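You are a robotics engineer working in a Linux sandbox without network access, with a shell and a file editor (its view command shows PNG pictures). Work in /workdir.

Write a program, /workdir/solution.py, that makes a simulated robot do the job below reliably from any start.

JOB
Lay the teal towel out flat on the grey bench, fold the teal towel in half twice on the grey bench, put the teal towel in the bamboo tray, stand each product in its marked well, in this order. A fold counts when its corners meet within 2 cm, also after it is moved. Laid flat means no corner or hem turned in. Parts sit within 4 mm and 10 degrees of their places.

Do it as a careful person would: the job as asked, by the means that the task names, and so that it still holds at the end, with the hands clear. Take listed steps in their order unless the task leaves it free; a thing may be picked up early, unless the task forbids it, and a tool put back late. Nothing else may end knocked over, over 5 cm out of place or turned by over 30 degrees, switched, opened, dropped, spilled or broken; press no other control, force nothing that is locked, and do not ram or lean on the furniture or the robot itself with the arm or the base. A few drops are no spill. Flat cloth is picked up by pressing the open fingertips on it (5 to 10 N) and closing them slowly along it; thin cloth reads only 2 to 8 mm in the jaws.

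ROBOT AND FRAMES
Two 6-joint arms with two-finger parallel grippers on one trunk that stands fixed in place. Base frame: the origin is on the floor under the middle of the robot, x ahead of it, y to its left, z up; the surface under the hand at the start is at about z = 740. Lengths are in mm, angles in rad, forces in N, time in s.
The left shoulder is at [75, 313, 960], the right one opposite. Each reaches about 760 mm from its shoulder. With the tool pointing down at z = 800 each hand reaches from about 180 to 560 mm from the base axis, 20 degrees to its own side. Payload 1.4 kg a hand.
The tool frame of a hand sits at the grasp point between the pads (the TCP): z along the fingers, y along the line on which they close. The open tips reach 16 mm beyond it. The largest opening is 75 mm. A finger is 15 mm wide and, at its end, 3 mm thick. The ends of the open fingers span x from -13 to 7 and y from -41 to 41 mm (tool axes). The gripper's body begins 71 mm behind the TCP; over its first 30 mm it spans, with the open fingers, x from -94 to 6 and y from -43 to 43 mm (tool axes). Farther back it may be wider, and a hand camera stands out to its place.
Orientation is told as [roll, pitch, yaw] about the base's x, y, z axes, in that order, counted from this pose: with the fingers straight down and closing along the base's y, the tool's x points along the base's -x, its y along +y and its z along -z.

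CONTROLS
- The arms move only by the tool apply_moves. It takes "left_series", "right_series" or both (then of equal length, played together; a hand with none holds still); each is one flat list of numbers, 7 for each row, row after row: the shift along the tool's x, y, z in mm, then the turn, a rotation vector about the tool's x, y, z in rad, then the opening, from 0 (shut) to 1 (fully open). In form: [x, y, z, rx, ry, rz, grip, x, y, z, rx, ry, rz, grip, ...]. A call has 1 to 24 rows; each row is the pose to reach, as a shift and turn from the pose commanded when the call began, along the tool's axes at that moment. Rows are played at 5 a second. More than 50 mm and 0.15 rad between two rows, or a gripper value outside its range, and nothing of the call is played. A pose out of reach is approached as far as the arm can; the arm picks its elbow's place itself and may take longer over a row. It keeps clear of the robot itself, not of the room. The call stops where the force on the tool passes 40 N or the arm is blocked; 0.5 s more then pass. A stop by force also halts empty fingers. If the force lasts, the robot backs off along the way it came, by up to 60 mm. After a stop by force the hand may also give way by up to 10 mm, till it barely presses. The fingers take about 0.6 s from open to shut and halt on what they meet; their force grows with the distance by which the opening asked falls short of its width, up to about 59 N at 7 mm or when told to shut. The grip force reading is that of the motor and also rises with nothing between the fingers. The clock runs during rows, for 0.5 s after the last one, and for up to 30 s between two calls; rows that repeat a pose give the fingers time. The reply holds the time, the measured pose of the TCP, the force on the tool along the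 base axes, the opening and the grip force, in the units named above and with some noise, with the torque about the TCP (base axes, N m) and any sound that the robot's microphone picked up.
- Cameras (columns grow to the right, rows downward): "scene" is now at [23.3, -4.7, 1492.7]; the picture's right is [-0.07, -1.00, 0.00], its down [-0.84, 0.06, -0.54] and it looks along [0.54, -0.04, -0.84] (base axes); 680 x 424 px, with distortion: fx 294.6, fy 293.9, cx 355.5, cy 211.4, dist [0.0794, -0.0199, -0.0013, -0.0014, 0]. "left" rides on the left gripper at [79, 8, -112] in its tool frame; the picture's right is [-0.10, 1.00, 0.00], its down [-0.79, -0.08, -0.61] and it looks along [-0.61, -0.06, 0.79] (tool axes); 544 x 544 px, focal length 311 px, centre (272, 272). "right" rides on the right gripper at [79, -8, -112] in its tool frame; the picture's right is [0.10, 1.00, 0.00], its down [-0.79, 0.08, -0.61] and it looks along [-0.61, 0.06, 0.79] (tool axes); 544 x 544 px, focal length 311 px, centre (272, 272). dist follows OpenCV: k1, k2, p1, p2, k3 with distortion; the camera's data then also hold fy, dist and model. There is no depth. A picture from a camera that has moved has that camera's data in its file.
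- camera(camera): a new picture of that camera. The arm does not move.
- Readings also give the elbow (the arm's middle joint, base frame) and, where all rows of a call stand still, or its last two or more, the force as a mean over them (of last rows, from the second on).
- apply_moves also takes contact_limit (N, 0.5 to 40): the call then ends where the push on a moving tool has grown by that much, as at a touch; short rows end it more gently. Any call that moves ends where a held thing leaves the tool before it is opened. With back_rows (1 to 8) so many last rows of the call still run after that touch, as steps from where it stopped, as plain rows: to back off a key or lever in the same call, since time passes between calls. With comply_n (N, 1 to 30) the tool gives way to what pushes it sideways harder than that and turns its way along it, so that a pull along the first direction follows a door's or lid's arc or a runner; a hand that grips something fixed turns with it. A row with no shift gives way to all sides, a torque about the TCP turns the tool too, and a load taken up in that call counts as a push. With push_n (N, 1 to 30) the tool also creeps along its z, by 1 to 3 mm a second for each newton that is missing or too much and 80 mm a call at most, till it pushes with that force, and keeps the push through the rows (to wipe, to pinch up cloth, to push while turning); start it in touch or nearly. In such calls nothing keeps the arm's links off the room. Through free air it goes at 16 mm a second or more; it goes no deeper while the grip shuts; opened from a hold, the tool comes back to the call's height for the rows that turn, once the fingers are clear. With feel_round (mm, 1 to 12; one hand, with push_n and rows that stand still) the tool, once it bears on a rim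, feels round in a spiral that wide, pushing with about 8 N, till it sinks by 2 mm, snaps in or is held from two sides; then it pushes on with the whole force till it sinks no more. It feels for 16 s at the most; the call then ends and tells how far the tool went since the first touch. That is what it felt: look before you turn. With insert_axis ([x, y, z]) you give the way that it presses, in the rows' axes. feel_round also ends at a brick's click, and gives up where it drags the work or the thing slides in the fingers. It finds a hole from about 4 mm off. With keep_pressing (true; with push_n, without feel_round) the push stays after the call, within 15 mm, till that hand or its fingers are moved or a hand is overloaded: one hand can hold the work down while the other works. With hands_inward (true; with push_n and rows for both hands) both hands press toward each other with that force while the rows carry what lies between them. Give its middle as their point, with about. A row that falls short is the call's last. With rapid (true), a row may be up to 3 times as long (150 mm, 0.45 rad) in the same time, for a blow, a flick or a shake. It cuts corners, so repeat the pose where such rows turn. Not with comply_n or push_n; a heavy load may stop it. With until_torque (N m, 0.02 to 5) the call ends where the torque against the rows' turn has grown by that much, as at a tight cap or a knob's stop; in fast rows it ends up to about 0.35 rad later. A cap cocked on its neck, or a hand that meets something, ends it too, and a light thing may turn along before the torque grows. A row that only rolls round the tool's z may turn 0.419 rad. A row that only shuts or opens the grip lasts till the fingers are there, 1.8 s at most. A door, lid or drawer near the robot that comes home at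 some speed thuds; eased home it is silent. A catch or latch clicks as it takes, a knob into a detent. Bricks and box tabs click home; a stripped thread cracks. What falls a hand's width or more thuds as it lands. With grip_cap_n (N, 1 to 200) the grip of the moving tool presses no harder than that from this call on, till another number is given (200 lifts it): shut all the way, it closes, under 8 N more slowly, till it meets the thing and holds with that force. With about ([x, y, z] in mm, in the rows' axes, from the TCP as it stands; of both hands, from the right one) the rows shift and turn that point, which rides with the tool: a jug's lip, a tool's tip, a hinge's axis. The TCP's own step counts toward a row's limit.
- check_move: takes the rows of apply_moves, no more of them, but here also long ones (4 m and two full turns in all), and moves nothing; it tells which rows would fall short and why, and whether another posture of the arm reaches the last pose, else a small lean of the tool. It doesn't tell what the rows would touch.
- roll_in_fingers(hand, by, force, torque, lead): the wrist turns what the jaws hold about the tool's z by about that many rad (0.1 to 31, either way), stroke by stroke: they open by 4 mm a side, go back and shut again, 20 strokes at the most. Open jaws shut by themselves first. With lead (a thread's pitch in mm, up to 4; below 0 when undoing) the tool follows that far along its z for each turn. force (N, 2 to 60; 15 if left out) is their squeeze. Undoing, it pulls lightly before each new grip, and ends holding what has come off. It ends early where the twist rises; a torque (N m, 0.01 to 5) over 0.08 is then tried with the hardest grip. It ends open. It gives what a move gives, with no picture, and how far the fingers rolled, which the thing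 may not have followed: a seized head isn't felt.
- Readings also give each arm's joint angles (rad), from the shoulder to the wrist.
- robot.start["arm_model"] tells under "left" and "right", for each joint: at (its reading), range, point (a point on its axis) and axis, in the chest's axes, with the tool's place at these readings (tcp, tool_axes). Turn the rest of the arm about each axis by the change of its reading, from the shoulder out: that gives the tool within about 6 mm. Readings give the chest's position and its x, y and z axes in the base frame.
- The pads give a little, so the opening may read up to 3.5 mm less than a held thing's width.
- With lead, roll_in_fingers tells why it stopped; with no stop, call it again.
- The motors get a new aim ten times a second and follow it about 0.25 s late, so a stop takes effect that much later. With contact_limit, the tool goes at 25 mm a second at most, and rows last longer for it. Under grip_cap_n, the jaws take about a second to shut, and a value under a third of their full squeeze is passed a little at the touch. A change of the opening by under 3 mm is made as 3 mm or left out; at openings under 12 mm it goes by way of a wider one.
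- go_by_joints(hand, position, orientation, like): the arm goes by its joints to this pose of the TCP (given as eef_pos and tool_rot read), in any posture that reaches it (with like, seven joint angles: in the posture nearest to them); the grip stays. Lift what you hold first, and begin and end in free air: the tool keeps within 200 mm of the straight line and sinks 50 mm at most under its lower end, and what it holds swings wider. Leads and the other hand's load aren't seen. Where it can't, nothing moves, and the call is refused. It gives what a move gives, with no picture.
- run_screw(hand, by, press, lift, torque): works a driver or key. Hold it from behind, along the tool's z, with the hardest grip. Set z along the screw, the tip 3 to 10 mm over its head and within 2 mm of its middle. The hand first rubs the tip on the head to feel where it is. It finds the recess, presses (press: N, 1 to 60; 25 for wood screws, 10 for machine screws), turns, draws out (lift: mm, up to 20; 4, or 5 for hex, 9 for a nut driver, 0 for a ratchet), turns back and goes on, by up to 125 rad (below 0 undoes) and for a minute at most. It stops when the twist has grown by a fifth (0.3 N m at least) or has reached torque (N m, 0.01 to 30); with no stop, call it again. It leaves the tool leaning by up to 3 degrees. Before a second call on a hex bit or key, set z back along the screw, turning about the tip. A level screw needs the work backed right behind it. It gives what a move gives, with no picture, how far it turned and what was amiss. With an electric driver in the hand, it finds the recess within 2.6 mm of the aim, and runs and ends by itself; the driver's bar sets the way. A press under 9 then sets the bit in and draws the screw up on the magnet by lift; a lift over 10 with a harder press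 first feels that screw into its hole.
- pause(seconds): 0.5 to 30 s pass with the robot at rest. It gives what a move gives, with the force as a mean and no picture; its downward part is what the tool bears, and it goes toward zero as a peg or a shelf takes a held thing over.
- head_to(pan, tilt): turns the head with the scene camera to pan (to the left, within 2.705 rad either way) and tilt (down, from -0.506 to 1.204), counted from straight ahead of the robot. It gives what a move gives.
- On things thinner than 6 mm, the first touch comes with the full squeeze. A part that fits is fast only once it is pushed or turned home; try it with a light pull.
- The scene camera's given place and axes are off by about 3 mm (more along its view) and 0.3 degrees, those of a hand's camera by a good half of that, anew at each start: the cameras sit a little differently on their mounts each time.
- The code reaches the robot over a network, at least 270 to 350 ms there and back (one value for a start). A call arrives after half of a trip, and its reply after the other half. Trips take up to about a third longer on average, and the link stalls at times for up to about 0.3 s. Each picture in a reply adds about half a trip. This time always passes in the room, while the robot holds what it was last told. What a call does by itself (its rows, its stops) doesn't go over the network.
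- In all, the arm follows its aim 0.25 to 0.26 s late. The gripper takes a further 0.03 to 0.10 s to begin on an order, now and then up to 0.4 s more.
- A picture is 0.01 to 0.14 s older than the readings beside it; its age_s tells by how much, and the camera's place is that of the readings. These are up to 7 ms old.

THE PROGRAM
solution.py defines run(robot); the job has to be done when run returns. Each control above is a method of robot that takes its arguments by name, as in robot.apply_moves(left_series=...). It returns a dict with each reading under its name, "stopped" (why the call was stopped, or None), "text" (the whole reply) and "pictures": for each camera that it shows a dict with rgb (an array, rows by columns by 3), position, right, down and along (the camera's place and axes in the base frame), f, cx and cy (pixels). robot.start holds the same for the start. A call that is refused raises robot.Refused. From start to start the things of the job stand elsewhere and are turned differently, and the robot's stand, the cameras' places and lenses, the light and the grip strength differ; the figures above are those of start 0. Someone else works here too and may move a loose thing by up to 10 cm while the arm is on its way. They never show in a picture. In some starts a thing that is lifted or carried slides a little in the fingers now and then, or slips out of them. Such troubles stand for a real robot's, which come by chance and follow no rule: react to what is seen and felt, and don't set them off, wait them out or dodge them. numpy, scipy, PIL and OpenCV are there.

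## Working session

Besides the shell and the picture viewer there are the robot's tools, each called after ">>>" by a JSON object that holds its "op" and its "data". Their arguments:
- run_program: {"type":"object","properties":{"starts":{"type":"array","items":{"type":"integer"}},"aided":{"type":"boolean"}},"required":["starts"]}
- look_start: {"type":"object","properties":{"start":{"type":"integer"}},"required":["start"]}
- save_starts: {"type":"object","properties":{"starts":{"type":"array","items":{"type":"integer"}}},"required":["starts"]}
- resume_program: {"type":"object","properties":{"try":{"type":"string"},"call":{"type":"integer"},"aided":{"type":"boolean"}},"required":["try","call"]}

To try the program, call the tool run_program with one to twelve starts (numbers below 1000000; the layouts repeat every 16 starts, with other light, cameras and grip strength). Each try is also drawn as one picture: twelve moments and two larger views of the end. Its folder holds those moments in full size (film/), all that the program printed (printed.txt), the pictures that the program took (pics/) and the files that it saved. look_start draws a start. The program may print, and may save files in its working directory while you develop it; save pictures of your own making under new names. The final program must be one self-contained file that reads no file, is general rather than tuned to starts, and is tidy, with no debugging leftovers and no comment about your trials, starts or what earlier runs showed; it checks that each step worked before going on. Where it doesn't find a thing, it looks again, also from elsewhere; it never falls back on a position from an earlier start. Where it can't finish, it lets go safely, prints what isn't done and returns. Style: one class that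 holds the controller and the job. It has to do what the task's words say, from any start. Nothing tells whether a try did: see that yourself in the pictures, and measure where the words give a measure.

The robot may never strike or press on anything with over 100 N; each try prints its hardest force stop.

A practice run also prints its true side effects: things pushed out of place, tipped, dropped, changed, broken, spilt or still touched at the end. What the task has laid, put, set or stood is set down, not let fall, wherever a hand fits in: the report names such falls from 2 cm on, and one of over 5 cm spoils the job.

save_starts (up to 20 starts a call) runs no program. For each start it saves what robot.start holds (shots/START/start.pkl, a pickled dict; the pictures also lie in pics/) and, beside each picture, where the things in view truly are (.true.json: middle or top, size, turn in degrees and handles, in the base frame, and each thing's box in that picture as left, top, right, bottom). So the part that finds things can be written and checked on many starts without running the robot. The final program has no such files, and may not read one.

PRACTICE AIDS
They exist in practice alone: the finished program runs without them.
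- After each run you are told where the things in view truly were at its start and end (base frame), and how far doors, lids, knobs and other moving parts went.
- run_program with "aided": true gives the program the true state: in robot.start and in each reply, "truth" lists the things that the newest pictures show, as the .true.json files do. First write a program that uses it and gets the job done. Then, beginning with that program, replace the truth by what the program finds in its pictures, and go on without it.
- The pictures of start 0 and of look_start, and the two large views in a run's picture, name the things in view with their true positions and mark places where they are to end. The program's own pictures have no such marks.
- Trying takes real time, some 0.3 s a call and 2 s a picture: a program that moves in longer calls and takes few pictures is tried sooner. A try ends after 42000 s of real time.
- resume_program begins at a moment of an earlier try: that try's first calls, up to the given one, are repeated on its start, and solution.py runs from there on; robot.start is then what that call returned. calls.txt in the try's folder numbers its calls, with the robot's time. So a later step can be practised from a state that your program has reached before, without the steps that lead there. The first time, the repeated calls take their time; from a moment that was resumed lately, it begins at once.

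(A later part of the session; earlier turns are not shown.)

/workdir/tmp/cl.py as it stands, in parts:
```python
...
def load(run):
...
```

>>> {"op": "run_program", "data": {"starts": [284,285,286,287,288,289,290,291,293,297,299,315], "aided": true}}

```text
start 284: the program ran to its end; ended at 362 s after 143 calls; force stops 0; side effects: none; picture: runs/108_start284/film.png
truly, at the start (base frame, mm): teal towel middle [404.0, -49.0, 758.0], its own corners [[280.0, -73.0, 743.0], [403.0, -148.0, 743.0], [526.0, -78.0, 743.0], [370.0, 60.0, 743.0]], 35% lying open; grey bench top [600.0, -105.0, 740.0], turned -90.0 degrees; facial tray top [449.0, -420.0, 745.0], turned -120.0 degrees; facial caddy middle [647.0, 179.0, 750.0], turned 140.0 degrees; small cleanser bottle middle [469.0, 192.0, 792.0], turned -101.0 degrees; small toner bottle middle [456.0, 125.0, 788.0], turned -101.0 degrees; small serum bottle middle [482.0, 259.0, 781.0], turned -101.0 degrees; small mask jar middle [389.0, 138.0, 769.0], turned -101.0 degrees; small cream jar middle [415.0, 271.0, 768.0], turned -101.0 degrees; small eye gel vial middle [402.0, 204.0, 776.0], turned -101.0 degrees; goods board middle [436.0, 198.0, 744.0], turned -101.0 degrees; bamboo tray middle [449.0, -420.0, 751.0], turned -120.0 degrees
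truly, at the end (base frame, mm): teal towel middle [461.0, -390.0, 758.0], its own corners [[554.0, -360.0, 751.0], [555.0, -358.0, 757.0], [550.0, -350.0, 757.0], [556.0, -361.0, 780.0]], 26% lying open; grey bench top [600.0, -105.0, 740.0], turned -90.0 degrees; facial tray top [449.0, -420.0, 745.0], turned -120.0 degrees; facial caddy middle [647.0, 179.0, 750.0], turned 140.0 degrees; small cleanser bottle middle [469.0, 192.0, 792.0], turned -101.0 degrees; small toner bottle middle [456.0, 125.0, 788.0], turned -101.0 degrees; small serum bottle middle [482.0, 259.0, 781.0], turned -101.0 degrees; small mask jar middle [389.0, 138.0, 769.0], turned -101.0 degrees; small cream jar middle [415.0, 271.0, 768.0], turned -101.0 degrees; small eye gel vial middle [402.0, 204.0, 776.0], turned -101.0 degrees; bamboo tray middle [449.0, -420.0, 751.0], turned -120.0 degrees; goods board middle [436.0, 198.0, 744.0], turned -101.0 degrees
 33 R22/5n1+L17/5 92  97 f1 [[6,1],[-6,-5]] m10 m3|g7,6 [[4,3],[10,-14],[-8,-8]] 20 m17 h9,4| [[4,1],[11,-11],[0,-3]] 16 m14 h11,6|TRAY [[2,0],[8,-7],[0,2]] 13 m9 h1,11|A104 D105/106|True 361

start 285: the program ran to its end; ended at 860 s after 375 calls; force stops 0; side effects: none; picture: runs/108_start285/film.png
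truly, at the start (base frame, mm): teal towel middle [404.0, 101.0, 758.0], its own corners [[280.0, 77.0, 743.0], [403.0, 2.0, 743.0], [526.0, 72.0, 743.0], [370.0, 210.0, 743.0]], 35% lying open; grey bench top [600.0, 45.0, 740.0], turned -90.0 degrees; facial tray top [360.0, -261.0, 745.0], turned -110.0 degrees; facial caddy middle [668.0, 263.0, 750.0], turned 71.0 degrees; small cleanser bottle middle [466.0, 339.0, 792.0], turned -94.0 degrees; small toner bottle middle [461.0, 271.0, 788.0], turned -94.0 degrees; small serum bottle middle [471.0, 407.0, 781.0], turned -94.0 degrees; small mask jar middle [393.0, 276.0, 769.0], turned -94.0 degrees; small cream jar middle [373.0, 459.0, 764.0], turned 179.0 degrees; small eye gel vial middle [398.0, 344.0, 776.0], turned -94.0 degrees; bamboo tray middle [360.0, -261.0, 751.0], turned -110.0 degrees; goods board middle [432.0, 341.0, 744.0], turned -94.0 degrees
truly, at the end (base frame, mm): teal towel middle [357.0, 72.0, 755.0], its own corners [[393.0, -31.0, 743.0], [317.0, -87.0, 767.0], [312.0, 194.0, 801.0], [304.0, 237.0, 744.0]], 39% lying open; grey bench top [600.0, 45.0, 740.0], turned -90.0 degrees; facial tray top [360.0, -261.0, 745.0], turned -110.0 degrees; facial caddy middle [668.0, 263.0, 750.0], turned 71.0 degrees; small cleanser bottle middle [466.0, 339.0, 792.0], turned -94.0 degrees; small toner bottle middle [461.0, 271.0, 788.0], turned -94.0 degrees; small serum bottle middle [471.0, 407.0, 781.0], turned -94.0 degrees; small mask jar middle [393.0, 276.0, 769.0], turned -94.0 degrees; small cream jar middle [373.0, 459.0, 764.0], turned 179.0 degrees; small eye gel vial middle [398.0, 344.0, 776.0], turned -94.0 degrees; goods board middle [432.0, 341.0, 744.0], turned -94.0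 degrees; bamboo tray middle [360.0, -261.0, 751.0], turned -110.0 degrees
 34 R18/4n1+L22/5 96  99 f1 [[-6,-8],[2,-18]] m18 m13|AGAIN 424  51 R28/4n0...-L15/5 39 R27/4n1.+L5/6 69 D-7:4,4 99  101 f1 [[5,-69],[-17,-53]] m43r41:0 r46:4 l41:2 l46:4 AGAIN 842  39 R12/75 39 EXC RuntimeError('long')

start 286: the program ran to its end; ended at 356 s after 149 calls; force stops 0; side effects: none; picture: runs/108_start286/film.png
truly, at the start (base frame, mm): teal towel middle [404.0, 1.0, 758.0], its own corners [[280.0, -23.0, 743.0], [403.0, -98.0, 743.0], [526.0, -28.0, 743.0], [370.0, 110.0, 743.0]], 35% lying open; grey bench top [600.0, -55.0, 740.0], turned -90.0 degrees; facial caddy middle [658.0, 205.0, 750.0], turned 89.0 degrees; small cleanser bottle middle [487.0, 266.0, 792.0], turned -91.0 degrees; small toner bottle middle [485.0, 198.0, 788.0], turned -91.0 degrees; small serum bottle middle [488.0, 334.0, 781.0], turned -91.0 degrees; small mask jar middle [417.0, 200.0, 769.0], turned -91.0 degrees; small cream jar middle [420.0, 336.0, 768.0], turned -91.0 degrees; small eye gel vial middle [419.0, 268.0, 776.0], turned -91.0 degrees; goods board middle [453.0, 267.0, 744.0], turned -91.0 degrees
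truly, at the end (base frame, mm): teal towel middle [444.0, -409.0, 757.0], its own corners [[501.0, -332.0, 748.0], [501.0, -325.0, 755.0], [503.0, -325.0, 762.0], [507.0, -332.0, 771.0]], 26% lying open; grey bench top [600.0, -55.0, 740.0], turned -90.0 degrees; facial caddy middle [658.0, 205.0, 750.0], turned 89.0 degrees; small cleanser bottle middle [487.0, 266.0, 792.0], turned -91.0 degrees; small toner bottle middle [485.0, 198.0, 788.0], turned -91.0 degrees; small serum bottle middle [488.0, 334.0, 781.0], turned -91.0 degrees; small mask jar middle [417.0, 200.0, 769.0], turned -91.0 degrees; small cream jar middle [420.0, 336.0, 768.0], turned -91.0 degrees; small eye gel vial middle [419.0, 268.0, 776.0], turned -91.0 degrees; bamboo tray middle [447.0, -447.0, 751.0], turned -80.0 degrees; goods board middle [453.0, 267.0, 744.0], turned -91.0 degrees
 33 R23/5n1+L22/4 90  97 f1 [[9,-1],[-10,5]] m15 m2|g7,13 [[9,2],[8,3],[-1,0]] 10 m9 h12,1|TRAY [[9,4],[11,6],[-4,6]] 15 m14 h6,11|A99 D96/95|TRAY [[7,2],[6,4],[-1,6]] 9 m9 h-3,12|A104 D103/101|True 355

start 287: the program ran to its end; ended at 414 s after 178 calls; force stops 0; side effects: none; picture: runs/108_start287/film.png
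truly, at the start (base frame, mm): teal towel middle [404.0, 1.0, 758.0], its own corners [[280.0, -23.0, 743.0], [403.0, -98.0, 743.0], [526.0, -28.0, 743.0], [370.0, 110.0, 743.0]], 35% lying open; grey bench top [600.0, -55.0, 740.0], turned -90.0 degrees; facial tray top [351.0, -433.0, 745.0], turned -81.0 degrees; facial caddy middle [666.0, 118.0, 750.0], turned 67.0 degrees; small cleanser bottle middle [485.0, 246.0, 792.0], turned -91.0 degrees; small toner bottle middle [484.0, 178.0, 788.0], turned -91.0 degrees; small serum bottle middle [486.0, 314.0, 781.0], turned -91.0 degrees; small mask jar middle [416.0, 179.0, 769.0], turned -91.0 degrees; small cream jar middle [418.0, 315.0, 768.0], turned -91.0 degrees; small eye gel vial middle [417.0, 247.0, 776.0], turned -91.0 degrees; bamboo tray middle [351.0, -433.0, 751.0], turned -81.0 degrees; goods board middle [451.0, 246.0, 744.0], turned -91.0 degrees
truly, at the end (base frame, mm): teal towel middle [351.0, -397.0, 758.0], its own corners [[404.0, -319.0, 748.0], [408.0, -312.0, 754.0], [411.0, -311.0, 760.0], [412.0, -318.0, 779.0]], 26% lying open; grey bench top [600.0, -55.0, 740.0], turned -90.0 degrees; facial tray top [351.0, -433.0, 745.0], turned -81.0 degrees; facial caddy middle [666.0, 118.0, 750.0], turned 67.0 degrees; small cleanser bottle middle [485.0, 246.0, 792.0], turned -91.0 degrees; small toner bottle middle [484.0, 178.0, 788.0], turned -91.0 degrees; small serum bottle middle [486.0, 314.0, 781.0], turned -91.0 degrees; small mask jar middle [416.0, 179.0, 769.0], turned -91.0 degrees; small cream jar middle [418.0, 315.0, 768.0], turned -91.0 degrees; small eye gel vial middle [417.0, 247.0, 776.0], turned -91.0 degrees; bamboo tray middle [351.0, -433.0, 751.0], turned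 -81.0 degrees; goods board middle [451.0, 246.0, 744.0], turned -91.0 degrees
 33 R14/4n1+L22/4 75 D1:4,4 99  100 f1 [[5,5],[-5,5]] m11 m2|g6,8 [[5,6],[11,5],[-5,0]] 17 m20 h10,4| [[6,5],[13,6],[4,2]] 14 m12 h12,1|TRAY [[5,7],[9,10],[0,9]] 13 m11 h6,5|A101 D102/99|TRAY [[6,6],[6,9],[-1,8]] 11 m8 h3,7|A104 D104/104|True 413

start 288: the program ran to its end; ended at 907 s after 377 calls; force stops 0; side effects: none; picture: runs/108_start288/film.png
truly, at the start (base frame, mm): teal towel middle [404.0, 1.0, 758.0], its own corners [[280.0, -23.0, 743.0], [403.0, -98.0, 743.0], [526.0, -28.0, 743.0], [370.0, 110.0, 743.0]], 35% lying open; grey bench top [600.0, -55.0, 740.0], turned -90.0 degrees; facial tray top [399.0, -414.0, 745.0], turned -112.0 degrees; facial caddy middle [657.0, 210.0, 750.0], turned 38.0 degrees; small cleanser bottle middle [473.0, 266.0, 792.0], turned -85.0 degrees; small toner bottle middle [478.0, 198.0, 788.0], turned -85.0 degrees; small serum bottle middle [467.0, 334.0, 781.0], turned -85.0 degrees; small mask jar middle [410.0, 193.0, 769.0], turned -85.0 degrees; small cream jar middle [399.0, 328.0, 768.0], turned -85.0 degrees; small eye gel vial middle [405.0, 261.0, 776.0], turned -85.0 degrees; goods board middle [439.0, 263.0, 744.0], turned -85.0 degrees
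truly, at the end (base frame, mm): teal towel middle [386.0, -48.0, 745.0], its own corners [[255.0, -212.0, 743.0], [245.0, 92.0, 743.0], [482.0, 133.0, 743.0], [562.0, -172.0, 744.0]], 87% lying open; grey bench top [600.0, -55.0, 740.0], turned -90.0 degrees; facial tray top [401.0, -410.0, 745.0], turned -112.0 degrees; facial caddy middle [657.0, 210.0, 750.0], turned 38.0 degrees; small cleanser bottle middle [473.0, 266.0, 792.0], turned -85.0 degrees; small toner bottle middle [478.0, 198.0, 788.0], turned -85.0 degrees; small serum bottle middle [467.0, 334.0, 781.0], turned -85.0 degrees; small mask jar middle [410.0, 193.0, 769.0], turned -85.0 degrees; small cream jar middle [399.0, 328.0, 768.0], turned -85.0 degrees; small eye gel vial middle [405.0, 261.0, 776.0], turned -85.0 degrees; bamboo tray middle [401.0, -410.0, 751.0], turned -112.0 degrees; goods board middle [439.0, 263.0, 744.0], turned -85.0 degrees
 33 R21/4n1+L27/4 90  97  98 f1 [[2,1],[0,-13]] m16 m5|g7,10 [[4,0],[3,-14],[-11,-5]] 17 m17 h8,2| [[3,0],[7,-12],[-7,-1]] 18 m17 h6,2|TRAY [[4,0],[12,-9],[-6,-2]] 19 m17 h8,9|A104 D97/95|TRAY [[1,-1],[11,-10],[4,-7]] 15 m16 h-12,16|A111 D113/119|r38:0 r43:4 R10/4n1+R10/4n1+L-1/5AGAIN 525  80  84 D0:4,4 87  96 D175:4,5 98  100 f1 [[6,-8],[-8,-6]] m15 m13|g6,12 [[4,-3],[9,-5],[-27,-7]] 36 m39 h8,0| [[3,-3],[9,-5],[-13,5]] 25 m24 h9,1|r38:0 r43:5 l41:4 AGAIN 905  87 EXC RuntimeError('long')

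start 289: the program ran to its end; ended at 333 s after 147 calls; force stops 0; side effects: none; picture: runs/108_start289/film.png
truly, at the start (base frame, mm): teal towel middle [404.0, 1.0, 758.0], its own corners [[280.0, -23.0, 743.0], [403.0, -98.0, 743.0], [526.0, -28.0, 743.0], [370.0, 110.0, 743.0]], 35% lying open; grey bench top [600.0, -55.0, 740.0], turned -90.0 degrees; facial tray top [405.0, -368.0, 745.0], turned -71.0 degrees; facial caddy middle [634.0, 233.0, 750.0], turned 106.0 degrees; small cleanser bottle middle [462.0, 247.0, 792.0], turned -90.0 degrees; small toner bottle middle [463.0, 179.0, 788.0], turned -90.0 degrees; small serum bottle middle [461.0, 315.0, 781.0], turned -90.0 degrees; small mask jar middle [395.0, 178.0, 769.0], turned -90.0 degrees; small cream jar middle [393.0, 314.0, 768.0], turned -90.0 degrees; small eye gel vial middle [394.0, 246.0, 776.0], turned -90.0 degrees; goods board middle [428.0, 247.0, 744.0], turned -90.0 degrees; bamboo tray middle [405.0, -368.0, 751.0], turned -71.0 degrees
truly, at the end (base frame, mm): teal towel middle [395.0, -330.0, 759.0], its own corners [[432.0, -243.0, 748.0], [434.0, -240.0, 754.0], [432.0, -241.0, 760.0], [431.0, -248.0, 781.0]], 25% lying open; grey bench top [600.0, -55.0, 740.0], turned -90.0 degrees; facial tray top [405.0, -368.0, 745.0], turned -71.0 degrees; facial caddy middle [634.0, 233.0, 750.0], turned 106.0 degrees; small cleanser bottle middle [462.0, 247.0, 792.0], turned -90.0 degrees; small toner bottle middle [463.0, 179.0, 788.0], turned -90.0 degrees; small serum bottle middle [461.0, 315.0, 781.0], turned -90.0 degrees; small mask jar middle [395.0, 178.0, 769.0], turned -90.0 degrees; small cream jar middle [393.0, 314.0, 768.0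], turned -90.0 degrees; small eye gel vial middle [394.0, 246.0, 776.0], turned -90.0 degrees; bamboo tray middle [405.0, -368.0, 751.0], turned -71.0 degrees; goods board middle [428.0, 247.0, 744.0], turned -90.0 degrees
 33 R20/4n1+L24/4 89  98 f1 [[7,-1],[-8,12]] m16 m5|g7,12 [[5,3],[7,-2],[-6,-8]] 15 m12 h14,1|TRAY [[4,3],[7,2],[-4,-1]] 11 m13 h11,5|A104 D100/97|TRAY [[2,3],[2,1],[-4,-3]] 9 m10 h2,8|A109 D105/103|True 332

start 290: the program ran to its end; ended at 405 s after 176 calls; force stops 0; side effects: none; picture: runs/108_start290/film.png
truly, at the start (base frame, mm): teal towel middle [404.0, 1.0, 758.0], its own corners [[280.0, -23.0, 743.0], [403.0, -98.0, 743.0], [526.0, -28.0, 743.0], [370.0, 110.0, 743.0]], 35% lying open; grey bench top [600.0, -55.0, 740.0], turned -90.0 degrees; facial tray top [349.0, -353.0, 745.0], turned -75.0 degrees; facial caddy middle [654.0, 155.0, 750.0], turned 75.0 degrees; small cleanser bottle middle [466.0, 233.0, 792.0], turned -92.0 degrees; small toner bottle middle [464.0, 165.0, 788.0], turned -92.0 degrees; small serum bottle middle [467.0, 301.0, 781.0], turned -92.0 degrees; small mask jar middle [396.0, 167.0, 769.0], turned -92.0 degrees; small cream jar middle [400.0, 303.0, 768.0], turned -92.0 degrees; small eye gel vial middle [398.0, 235.0, 776.0], turned -92.0 degrees; bamboo tray middle [349.0, -353.0, 751.0], turned -75.0 degrees; goods board middle [432.0, 234.0, 744.0], turned -92.0 degrees
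truly, at the end (base frame, mm): teal towel middle [332.0, -311.0, 759.0], its own corners [[383.0, -226.0, 748.0], [379.0, -226.0, 754.0], [386.0, -224.0, 763.0], [383.0, -232.0, 793.0]], 25% lying open; grey bench top [600.0, -55.0, 740.0], turned -90.0 degrees; facial tray top [348.0, -349.0, 745.0], turned -75.0 degrees; facial caddy middle [654.0, 155.0, 750.0], turned 75.0 degrees; small cleanser bottle middle [467.0, 234.0, 792.0], turned -91.0 degrees; small toner bottle middle [466.0, 166.0, 788.0], turned -90.0 degrees; small serum bottle middle [468.0, 302.0, 781.0], turned -91.0 degrees; small mask jar middle [397.0, 167.0, 769.0], turned -91.0 degrees; small cream jar middle [400.0, 303.0, 768.0], turned -91.0 degrees; small eye gel vial middle [398.0, 235.0, 776.0], turned -91.0 degrees; bamboo tray middle [348.0, -349.0, 751.0], turned -75.0 degrees; goods board middle [432.0, 234.0, 744.0], turned -91.0 degrees
 33 R21/4n1+L20/4 86  94 D-174:4,2s 99  101 f1 [[-3,-9],[-15,12]] m20 m16|g6,6 [[-1,-6],[-1,-1],[-11,-15]] 19 m18 h6,2| [[2,-5],[3,1],[-7,-4]] 11 m12 h5,1|TRAY [[7,-5],[10,2],[-6,2]] 16 m15 h7,8|A100 D94/102|TRAY [[1,-4],[1,4],[-6,-2]] 9 m11 h-7,12|A110 D104/112|True 404

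start 291: the program ran to its end; ended at 864 s after 343 calls; force stops 0; side effects: none; picture: runs/108_start291/film.png
truly, at the start (base frame, mm): teal towel middle [404.0, 1.0, 758.0], its own corners [[280.0, -23.0, 743.0], [403.0, -98.0, 743.0], [526.0, -28.0, 743.0], [370.0, 110.0, 743.0]], 35% lying open; grey bench top [600.0, -55.0, 740.0], turned -90.0 degrees; facial caddy middle [641.0, 126.0, 750.0], turned -130.0 degrees; small cleanser bottle middle [475.0, 276.0, 792.0], turned -84.0 degrees; small toner bottle middle [482.0, 208.0, 788.0], turned -84.0 degrees; small serum bottle middle [467.0, 343.0, 781.0], turned -84.0 degrees; small mask jar middle [415.0, 201.0, 769.0], turned -84.0 degrees; small cream jar middle [399.0, 336.0, 768.0], turned -84.0 degrees; small eye gel vial middle [407.0, 268.0, 776.0], turned -84.0 degrees; goods board middle [441.0, 272.0, 744.0], turned -84.0 degrees
truly, at the end (base frame, mm): teal towel middle [379.0, -77.0, 743.0], its own corners [[214.0, 69.0, 743.0], [226.0, -239.0, 743.0], [541.0, -227.0, 746.0], [526.0, 87.0, 746.0]], 100% lying open; grey bench top [600.0, -55.0, 740.0], turned -90.0 degrees; facial tray top [434.0, -433.0, 745.0], turned -121.0 degrees; facial caddy middle [641.0, 126.0, 750.0], turned -130.0 degrees; small cleanser bottle middle [475.0, 276.0, 792.0], turned -84.0 degrees; small toner bottle middle [482.0, 208.0, 788.0], turned -84.0 degrees; small serum bottle middle [467.0, 343.0, 781.0], turned -84.0 degrees; small mask jar middle [415.0, 201.0, 769.0], turned -84.0 degrees; small cream jar middle [399.0, 336.0, 768.0], turned -84.0 degrees; small eye gel vial middle [407.0, 268.0, 776.0], turned -84.0 degrees; bamboo tray middle [434.0, -433.0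, 751.0], turned -121.0 degrees; goods board middle [441.0, 272.0, 744.0], turned -84.0 degrees
 34 R20/4n1+L20/4 94  99 f1 [[5,-11],[-15,0]] m18 m18|g5,12 [[4,-3],[16,8],[-148,-123]] 210 m2 h29,10|r38:0 r43:4 l41:4 AGAIN 325  80  86 D-168:4,5 99  102 f1 [[8,0],[-10,-2]] m15 m5|g5,11 [[9,0],[15,0],[1,-1]] 15 m13 h11,1|TRAY [[0,-1],[1,0],[-6,-2]] 7 m6 h-7,19|A111 D105/109|r38:0 r43:0 r48:4 R10/4n1.-L3/6AGAIN 732  53 D0:6,4 82  85 D-159:4,4s 101  102 EXC RuntimeError('long')

start 293: the program ran to its end; ended at 893 s after 332 calls; force stops 0; side effects: none; picture: runs/108_start293/film.png
truly, at the start (base frame, mm): teal towel middle [404.0, 1.0, 758.0], its own corners [[280.0, -23.0, 743.0], [403.0, -98.0, 743.0], [526.0, -28.0, 743.0], [370.0, 110.0, 743.0]], 35% lying open; grey bench top [600.0, -55.0, 740.0], turned -90.0 degrees; facial caddy middle [677.0, 196.0, 750.0], turned 147.0 degrees; small cleanser bottle middle [485.0, 215.0, 792.0], turned -98.0 degrees; small toner bottle middle [476.0, 147.0, 788.0], turned -98.0 degrees; small serum bottle middle [495.0, 282.0, 781.0], turned -98.0 degrees; small mask jar middle [408.0, 157.0, 769.0], turned -98.0 degrees; small cream jar middle [427.0, 292.0, 768.0], turned -98.0 degrees; small eye gel vial middle [418.0, 224.0, 776.0], turned -98.0 degrees; goods board middle [451.0, 219.0, 744.0], turned -98.0 degrees; bamboo tray middle [401.0, -438.0, 751.0], turned -100.0 degrees
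truly, at the end (base frame, mm): teal towel middle [394.0, -62.0, 743.0], its own corners [[554.0, 87.0, 745.0], [255.0, 99.0, 745.0], [226.0, -206.0, 746.0], [536.0, -230.0, 744.0]], 98% lying open; grey bench top [600.0, -55.0, 740.0], turned -90.0 degrees; facial tray top [401.0, -438.0, 745.0], turned -100.0 degrees; facial caddy middle [677.0, 196.0, 750.0], turned 147.0 degrees; small cleanser bottle middle [484.0, 214.0, 792.0], turned -98.0 degrees; small toner bottle middle [474.0, 147.0, 788.0], turned -98.0 degrees; small serum bottle middle [494.0, 282.0, 781.0], turned -99.0 degrees; small mask jar middle [407.0, 157.0, 769.0], turned -98.0 degrees; small cream jar middle [427.0, 292.0, 768.0], turned -99.0 degrees; small eye gel vial middle [417.0, 225.0, 776.0], turned -99.0 degrees; bamboo tray middle [401.0, -438.0, 751.0], turned -100.0 degrees; goods board middle [450.0, 220.0, 744.0], turned -99.0 degrees
 33 R18/5n1+L16/4 83  94 D-175:5,4s 97  99 f1 [[6,2],[-10,8]] m17 m3|g6,9 [[4,3],[9,9],[-1,0]] 13 m15 h7,7|TRAY [[5,6],[8,11],[-7,8]] 15 m16 h7,12|A102 D97/94|TRAY [[1,5],[1,9],[-8,7]] 11 m8 h-10,21|A110 D103/105|r38:0 r43:0 r48:5 R10/5n1+R17/4n1-L31/3AGAIN 522  38 R17/4n1+L19/0-R30/4n1.+L4/8 35 R26/3n0..-L20/4 40 R27/4n1.-R0/4n1+L23/4 96 EXC RuntimeError('long')

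start 297: the program ran to its end; ended at 315 s after 147 calls; force stops 0; side effects: none; picture: runs/108_start297/film.png
truly, at the start (base frame, mm): teal towel middle [404.0, -49.0, 758.0], its own corners [[280.0, -73.0, 743.0], [403.0, -148.0, 743.0], [526.0, -78.0, 743.0], [370.0, 60.0, 743.0]], 35% lying open; grey bench top [600.0, -105.0, 740.0], turned -90.0 degrees; facial tray top [383.0, -418.0, 745.0], turned -87.0 degrees; facial caddy middle [637.0, 105.0, 750.0], turned -6.0 degrees; small cleanser bottle middle [482.0, 204.0, 792.0], turned -89.0 degrees; small toner bottle middle [483.0, 136.0, 788.0], turned -89.0 degrees; small serum bottle middle [480.0, 272.0, 781.0], turned -89.0 degrees; small mask jar middle [415.0, 135.0, 769.0], turned -89.0 degrees; small cream jar middle [412.0, 271.0, 768.0], turned -89.0 degrees; small eye gel vial middle [414.0, 203.0, 776.0], turned -89.0 degrees; bamboo tray middle [383.0, -418.0, 751.0], turned -87.0 degrees; goods board middle [448.0, 204.0, 744.0], turned -89.0 degrees
truly, at the end (base frame, mm): teal towel middle [374.0, -383.0, 759.0], its own corners [[437.0, -305.0, 754.0], [424.0, -304.0, 753.0], [431.0, -304.0, 760.0], [427.0, -309.0, 788.0]], 25% lying open; grey bench top [600.0, -105.0, 740.0], turned -90.0 degrees; facial tray top [383.0, -418.0, 745.0], turned -87.0 degrees; facial caddy middle [637.0, 105.0, 750.0], turned -6.0 degrees; small cleanser bottle middle [482.0, 204.0, 792.0], turned -89.0 degrees; small toner bottle middle [483.0, 136.0, 788.0], turned -89.0 degrees; small serum bottle middle [480.0, 272.0, 781.0], turned -89.0 degrees; small mask jar middle [415.0, 135.0, 769.0], turned -89.0 degrees; small cream jar middle [412.0, 271.0, 768.0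], turned -89.0 degrees; small eye gel vial middle [414.0, 203.0, 776.0], turned -89.0 degrees; bamboo tray middle [383.0, -418.0, 751.0], turned -87.0 degrees; goods board middle [448.0, 204.0, 744.0], turned -89.0 degrees
 34 R19/4n1+L22/4 86  97 f1 [[11,-12],[-15,-1]] m18 m17|g7,8 [[15,-12],[13,-5],[7,-11]] 19 m10 h16,2|TRAY [[13,-9],[11,-3],[2,-8]] 16 m14 h7,5|A101 D101/96|TRAY [[5,-12],[3,-5],[-1,-11]] 13 m12 h-1,7|A110 D107/100|True 314

start 299: the program ran to its end; ended at 354 s after 155 calls; force stops 0; side effects: none; picture: runs/108_start299/film.png
truly, at the start (base frame, mm): teal towel middle [404.0, 1.0, 758.0], its own corners [[280.0, -23.0, 743.0], [403.0, -98.0, 743.0], [526.0, -28.0, 743.0], [370.0, 110.0, 743.0]], 35% lying open; grey bench top [600.0, -55.0, 740.0], turned -90.0 degrees; facial tray top [324.0, -349.0, 745.0], turned -85.0 degrees; facial caddy middle [637.0, 149.0, 750.0], turned 8.0 degrees; small cleanser bottle middle [469.0, 241.0, 792.0], turned -84.0 degrees; small toner bottle middle [476.0, 174.0, 788.0], turned -84.0 degrees; small serum bottle middle [453.0, 383.0, 752.0], turned -172.0 degrees; small mask jar middle [408.0, 167.0, 769.0], turned -84.0 degrees; small cream jar middle [394.0, 302.0, 768.0], turned -84.0 degrees; small eye gel vial middle [401.0, 234.0, 776.0], turned -84.0 degrees; bamboo tray middle [324.0, -349.0, 751.0], turned -85.0 degrees; goods board middle [435.0, 238.0, 744.0], turned -84.0 degrees
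truly, at the end (base frame, mm): teal towel middle [320.0, -316.0, 757.0], its own corners [[372.0, -233.0, 749.0], [369.0, -233.0, 755.0], [371.0, -233.0, 760.0], [372.0, -237.0, 766.0]], 26% lying open; grey bench top [600.0, -55.0, 740.0], turned -90.0 degrees; facial tray top [324.0, -349.0, 745.0], turned -85.0 degrees; facial caddy middle [640.0, 150.0, 750.0], turned 9.0 degrees; small cleanser bottle middle [469.0, 241.0, 792.0], turned -84.0 degrees; small toner bottle middle [476.0, 174.0, 788.0], turned -84.0 degrees; small serum bottle middle [453.0, 383.0, 752.0], turned -172.0 degrees; small mask jar middle [408.0, 167.0, 769.0], turned -84.0 degrees; small cream jar middle [394.0, 302.0, 768.0], turned -84.0 degrees; small eye gel vial middle [401.0, 234.0, 776.0], turned -84.0 degrees; bamboo tray middle [324.0, -349.0, 751.0], turned -85.0 degrees; goods board middle [435.0, 238.0, 744.0], turned -84.0 degrees
 33 R20/6n1+L31/4 80  84 D163:5,6 98  100 f1 [[5,-4],[-11,0]] m14 m7|g7,8 [[6,-2],[0,2],[-6,-3]] 12 m14 h10,2|TRAY [[1,-3],[0,-1],[-4,-1]] 5 m6 h1,8|A111 D107/105|True 353

start 315: the program ran to its end; ended at 863 s after 341 calls; force stops 0; side effects: none; picture: runs/108_start315/film.png
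truly, at the start (base frame, mm): teal towel middle [404.0, 1.0, 758.0], its own corners [[280.0, -23.0, 743.0], [403.0, -98.0, 743.0], [526.0, -28.0, 743.0], [370.0, 110.0, 743.0]], 35% lying open; grey bench top [600.0, -55.0, 740.0], turned -90.0 degrees; facial tray top [324.0, -349.0, 745.0], turned -85.0 degrees; facial caddy middle [637.0, 150.0, 750.0], turned 8.0 degrees; small cleanser bottle middle [469.0, 241.0, 792.0], turned -84.0 degrees; small toner bottle middle [476.0, 174.0, 788.0], turned -84.0 degrees; small serum bottle middle [453.0, 383.0, 752.0], turned -172.0 degrees; small mask jar middle [408.0, 167.0, 769.0], turned -84.0 degrees; small cream jar middle [394.0, 302.0, 768.0], turned -84.0 degrees; small eye gel vial middle [401.0, 235.0, 776.0], turned -84.0 degrees; bamboo tray middle [324.0, -349.0, 751.0], turned -85.0 degrees; goods board middle [435.0, 238.0, 744.0], turned -84.0 degrees
truly, at the end (base frame, mm): teal towel middle [375.0, -51.0, 743.0], its own corners [[222.0, -215.0, 743.0], [211.0, 97.0, 744.0], [526.0, 113.0, 743.0], [536.0, -203.0, 743.0]], 100% lying open; grey bench top [600.0, -55.0, 740.0], turned -90.0 degrees; facial tray top [324.0, -349.0, 745.0], turned -85.0 degrees; facial caddy middle [643.0, 156.0, 750.0], turned 8.0 degrees; small cleanser bottle middle [469.0, 241.0, 792.0], turned -84.0 degrees; small toner bottle middle [476.0, 174.0, 788.0], turned -84.0 degrees; small serum bottle middle [453.0, 383.0, 752.0], turned -172.0 degrees; small mask jar middle [408.0, 167.0, 769.0], turned -84.0 degrees; small cream jar middle [394.0, 302.0, 768.0], turned -84.0 degrees; small eye gel vial middle [401.0, 235.0, 776.0], turned -84.0 degrees; bamboo tray middle [324.0, -349.0, 751.0], turned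 -85.0 degrees; goods board middle [435.0, 238.0, 744.0], turned -84.0 degrees
 33 R16/5n1+L15/4 87  95 D-177:5,4s 95  100 f1 [[7,-7],[-15,12]] m22r41:0 r46:4 l41:7 l34:4 AGAIN 298  83  94 D-179:5,5 93  100 f1 [[8,0],[-13,5]] m17 m4|g7,8 [[2,2],[13,-5],[-23,-26]] 42 m41 h9,2|r38:2 r43:7 r36:4 l41:0 l46:4 AGAIN 634  62 D-165:5,8 67 R31/4 40 R26/5n1+L13/6 46 D-10:6,4 100  101 EXC RuntimeError('long')
```

```bash
cd /workdir && python3 tmp/sk.py 96 && python3 - <<'EOF'
import pickle,numpy as np
P=pickle.load(open('/workdir/tmp/stacks.pkl','rb')); last=None
for v in P:
    if v['kind']=='f1': continue
    c=v['c']; d=np.linalg.norm(c[:,None,:2]-c[:,:2],axis=2).max()
    if d>24: continue
    k=(v['key'][0],v['f1'])
    if k!=last: print('\n',v['key'][0].replace('start',''),end=' '); last=k
    print(v['kind'][0]+'s'*(v['stroked'] and v['kind']=='f2'),','.join('%d'%z for z in c[1:,2]-c[0,2]),'(%d)'%d,end=' | ')
EOF
```

```text
240 {'f1': 111, 'f2': 72, 'tray': 57}

 096_222 f 6,12,14 (21) | t 6,11,16 (21) | 
 096_223 f 8,10,15 (18) | fs 7,9,16 (15) | t 6,10,17 (20) | 
 096_224 f 6,10,25 (20) | t 6,11,23 (18) | 
 096_225 f 6,9,30 (18) | fs 6,8,20 (19) | t 6,8,21 (15) | 
 096_226 fs 8,15,20 (21) | 
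 096_227 f 5,19,21 (17) | t 5,18,19 (19) | 
 096_228 f 6,14,22 (19) | t 5,13,21 (21) | 
 096_229 f 6,11,26 (21) | fs 6,10,20 (23) | t 10,6,34 (18) | 
 096_230 f 5,11,16 (18) | t 1,7,27 (7) | 
 096_232 f 6,13,27 (20) | t 6,13,25 (13) | 
 096_233 f 8,21,25 (22) | fs 7,17,26 (20) | t 6,17,26 (12) | 
 104_235 f 5,14,20 (13) | t 5,13,19 (18) | 
 104_236 f 6,12,18 (17) | t 5,11,31 (18) | t 5,13,38 (12) | 
 104_237 f 6,35,36 (19) | 
 104_238 f 7,15,21 (14) | t 6,14,21 (13) | t 6,14,21 (10) | t 6,14,21 (12) | 
 104_239 f 6,12,25 (18) | t 6,11,25 (21) | t 6,11,25 (16) | 
 104_240 f 7,12,24 (16) | fs 6,12,21 (14) | t 6,12,22 (20) | t 6,12,22 (19) | t 6,12,23 (9) | 
 104_241 f 5,10,18 (12) | t 5,7,14 (22) | 
 104_242 fs 4,10,24 (16) | t 5,10,25 (18) | 
 104_243 f 6,26,30 (11) | t 7,22,30 (16) | t 6,24,30 (9) | 
 104_247 f 7,10,23 (19) | t 6,11,24 (15) | t 6,11,24 (11) | 
 107_256 f 6,12,25 (14) | t 6,11,24 (22) | t 5,11,27 (16) | t 5,11,33 (14) | t 5,11,33 (14) | 
 107_257 f 6,11,30 (20) | fs 6,11,21 (20) | t 6,11,21 (19) | t 6,11,21 (19) | 
 107_258 f 6,12,27 (14) | t 5,11,27 (11) | 
 107_261 f 6,12,26 (18) | fs 6,12,22 (19) | 
 107_265 f 4,10,23 (18) | fs 5,11,19 (12) | t 5,11,28 (7) | 
 107_266 f 7,17,29 (10) | t 7,15,28 (13) | t 6,15,28 (7) | 
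 107_267 f 6,5,26 (21) | fs 5,4,22 (23) | 
 107_271 f 6,12,26 (17) | fs 6,11,19 (23) | 
 108_284 f 8,14,27 (19) | fs 7,9,20 (15) | t 6,6,29 (12) | 
 108_286 f 7,14,25 (10) | t 8,14,24 (14) | t 7,14,23 (9) | 
 108_287 f 6,13,32 (17) | fs 6,12,22 (14) | t 7,12,22 (13) | t 6,12,31 (10) | 
 108_288 f 6,22,25 (17) | fs 6,17,19 (17) | t 6,19,20 (19) | t 9,20,48 (15) | 
 108_289 f 6,22,23 (14) | t 6,11,18 (11) | t 6,12,33 (8) | 
 108_290 f 10,23,28 (18) | fs 8,15,19 (11) | t 8,15,17 (15) | t 6,15,45 (8) | 
 108_291 f 5,12,24 (15) | t 5,12,47 (6) | 
 108_293 f 6,11,25 (13) | t 5,11,23 (15) | t 5,11,42 (10) | 
 108_297 f 2,10,21 (19) | t 2,9,23 (16) | t -1,6,34 (13) | 
 108_299 f 6,10,16 (12) | t 6,11,17 (5) | 
```

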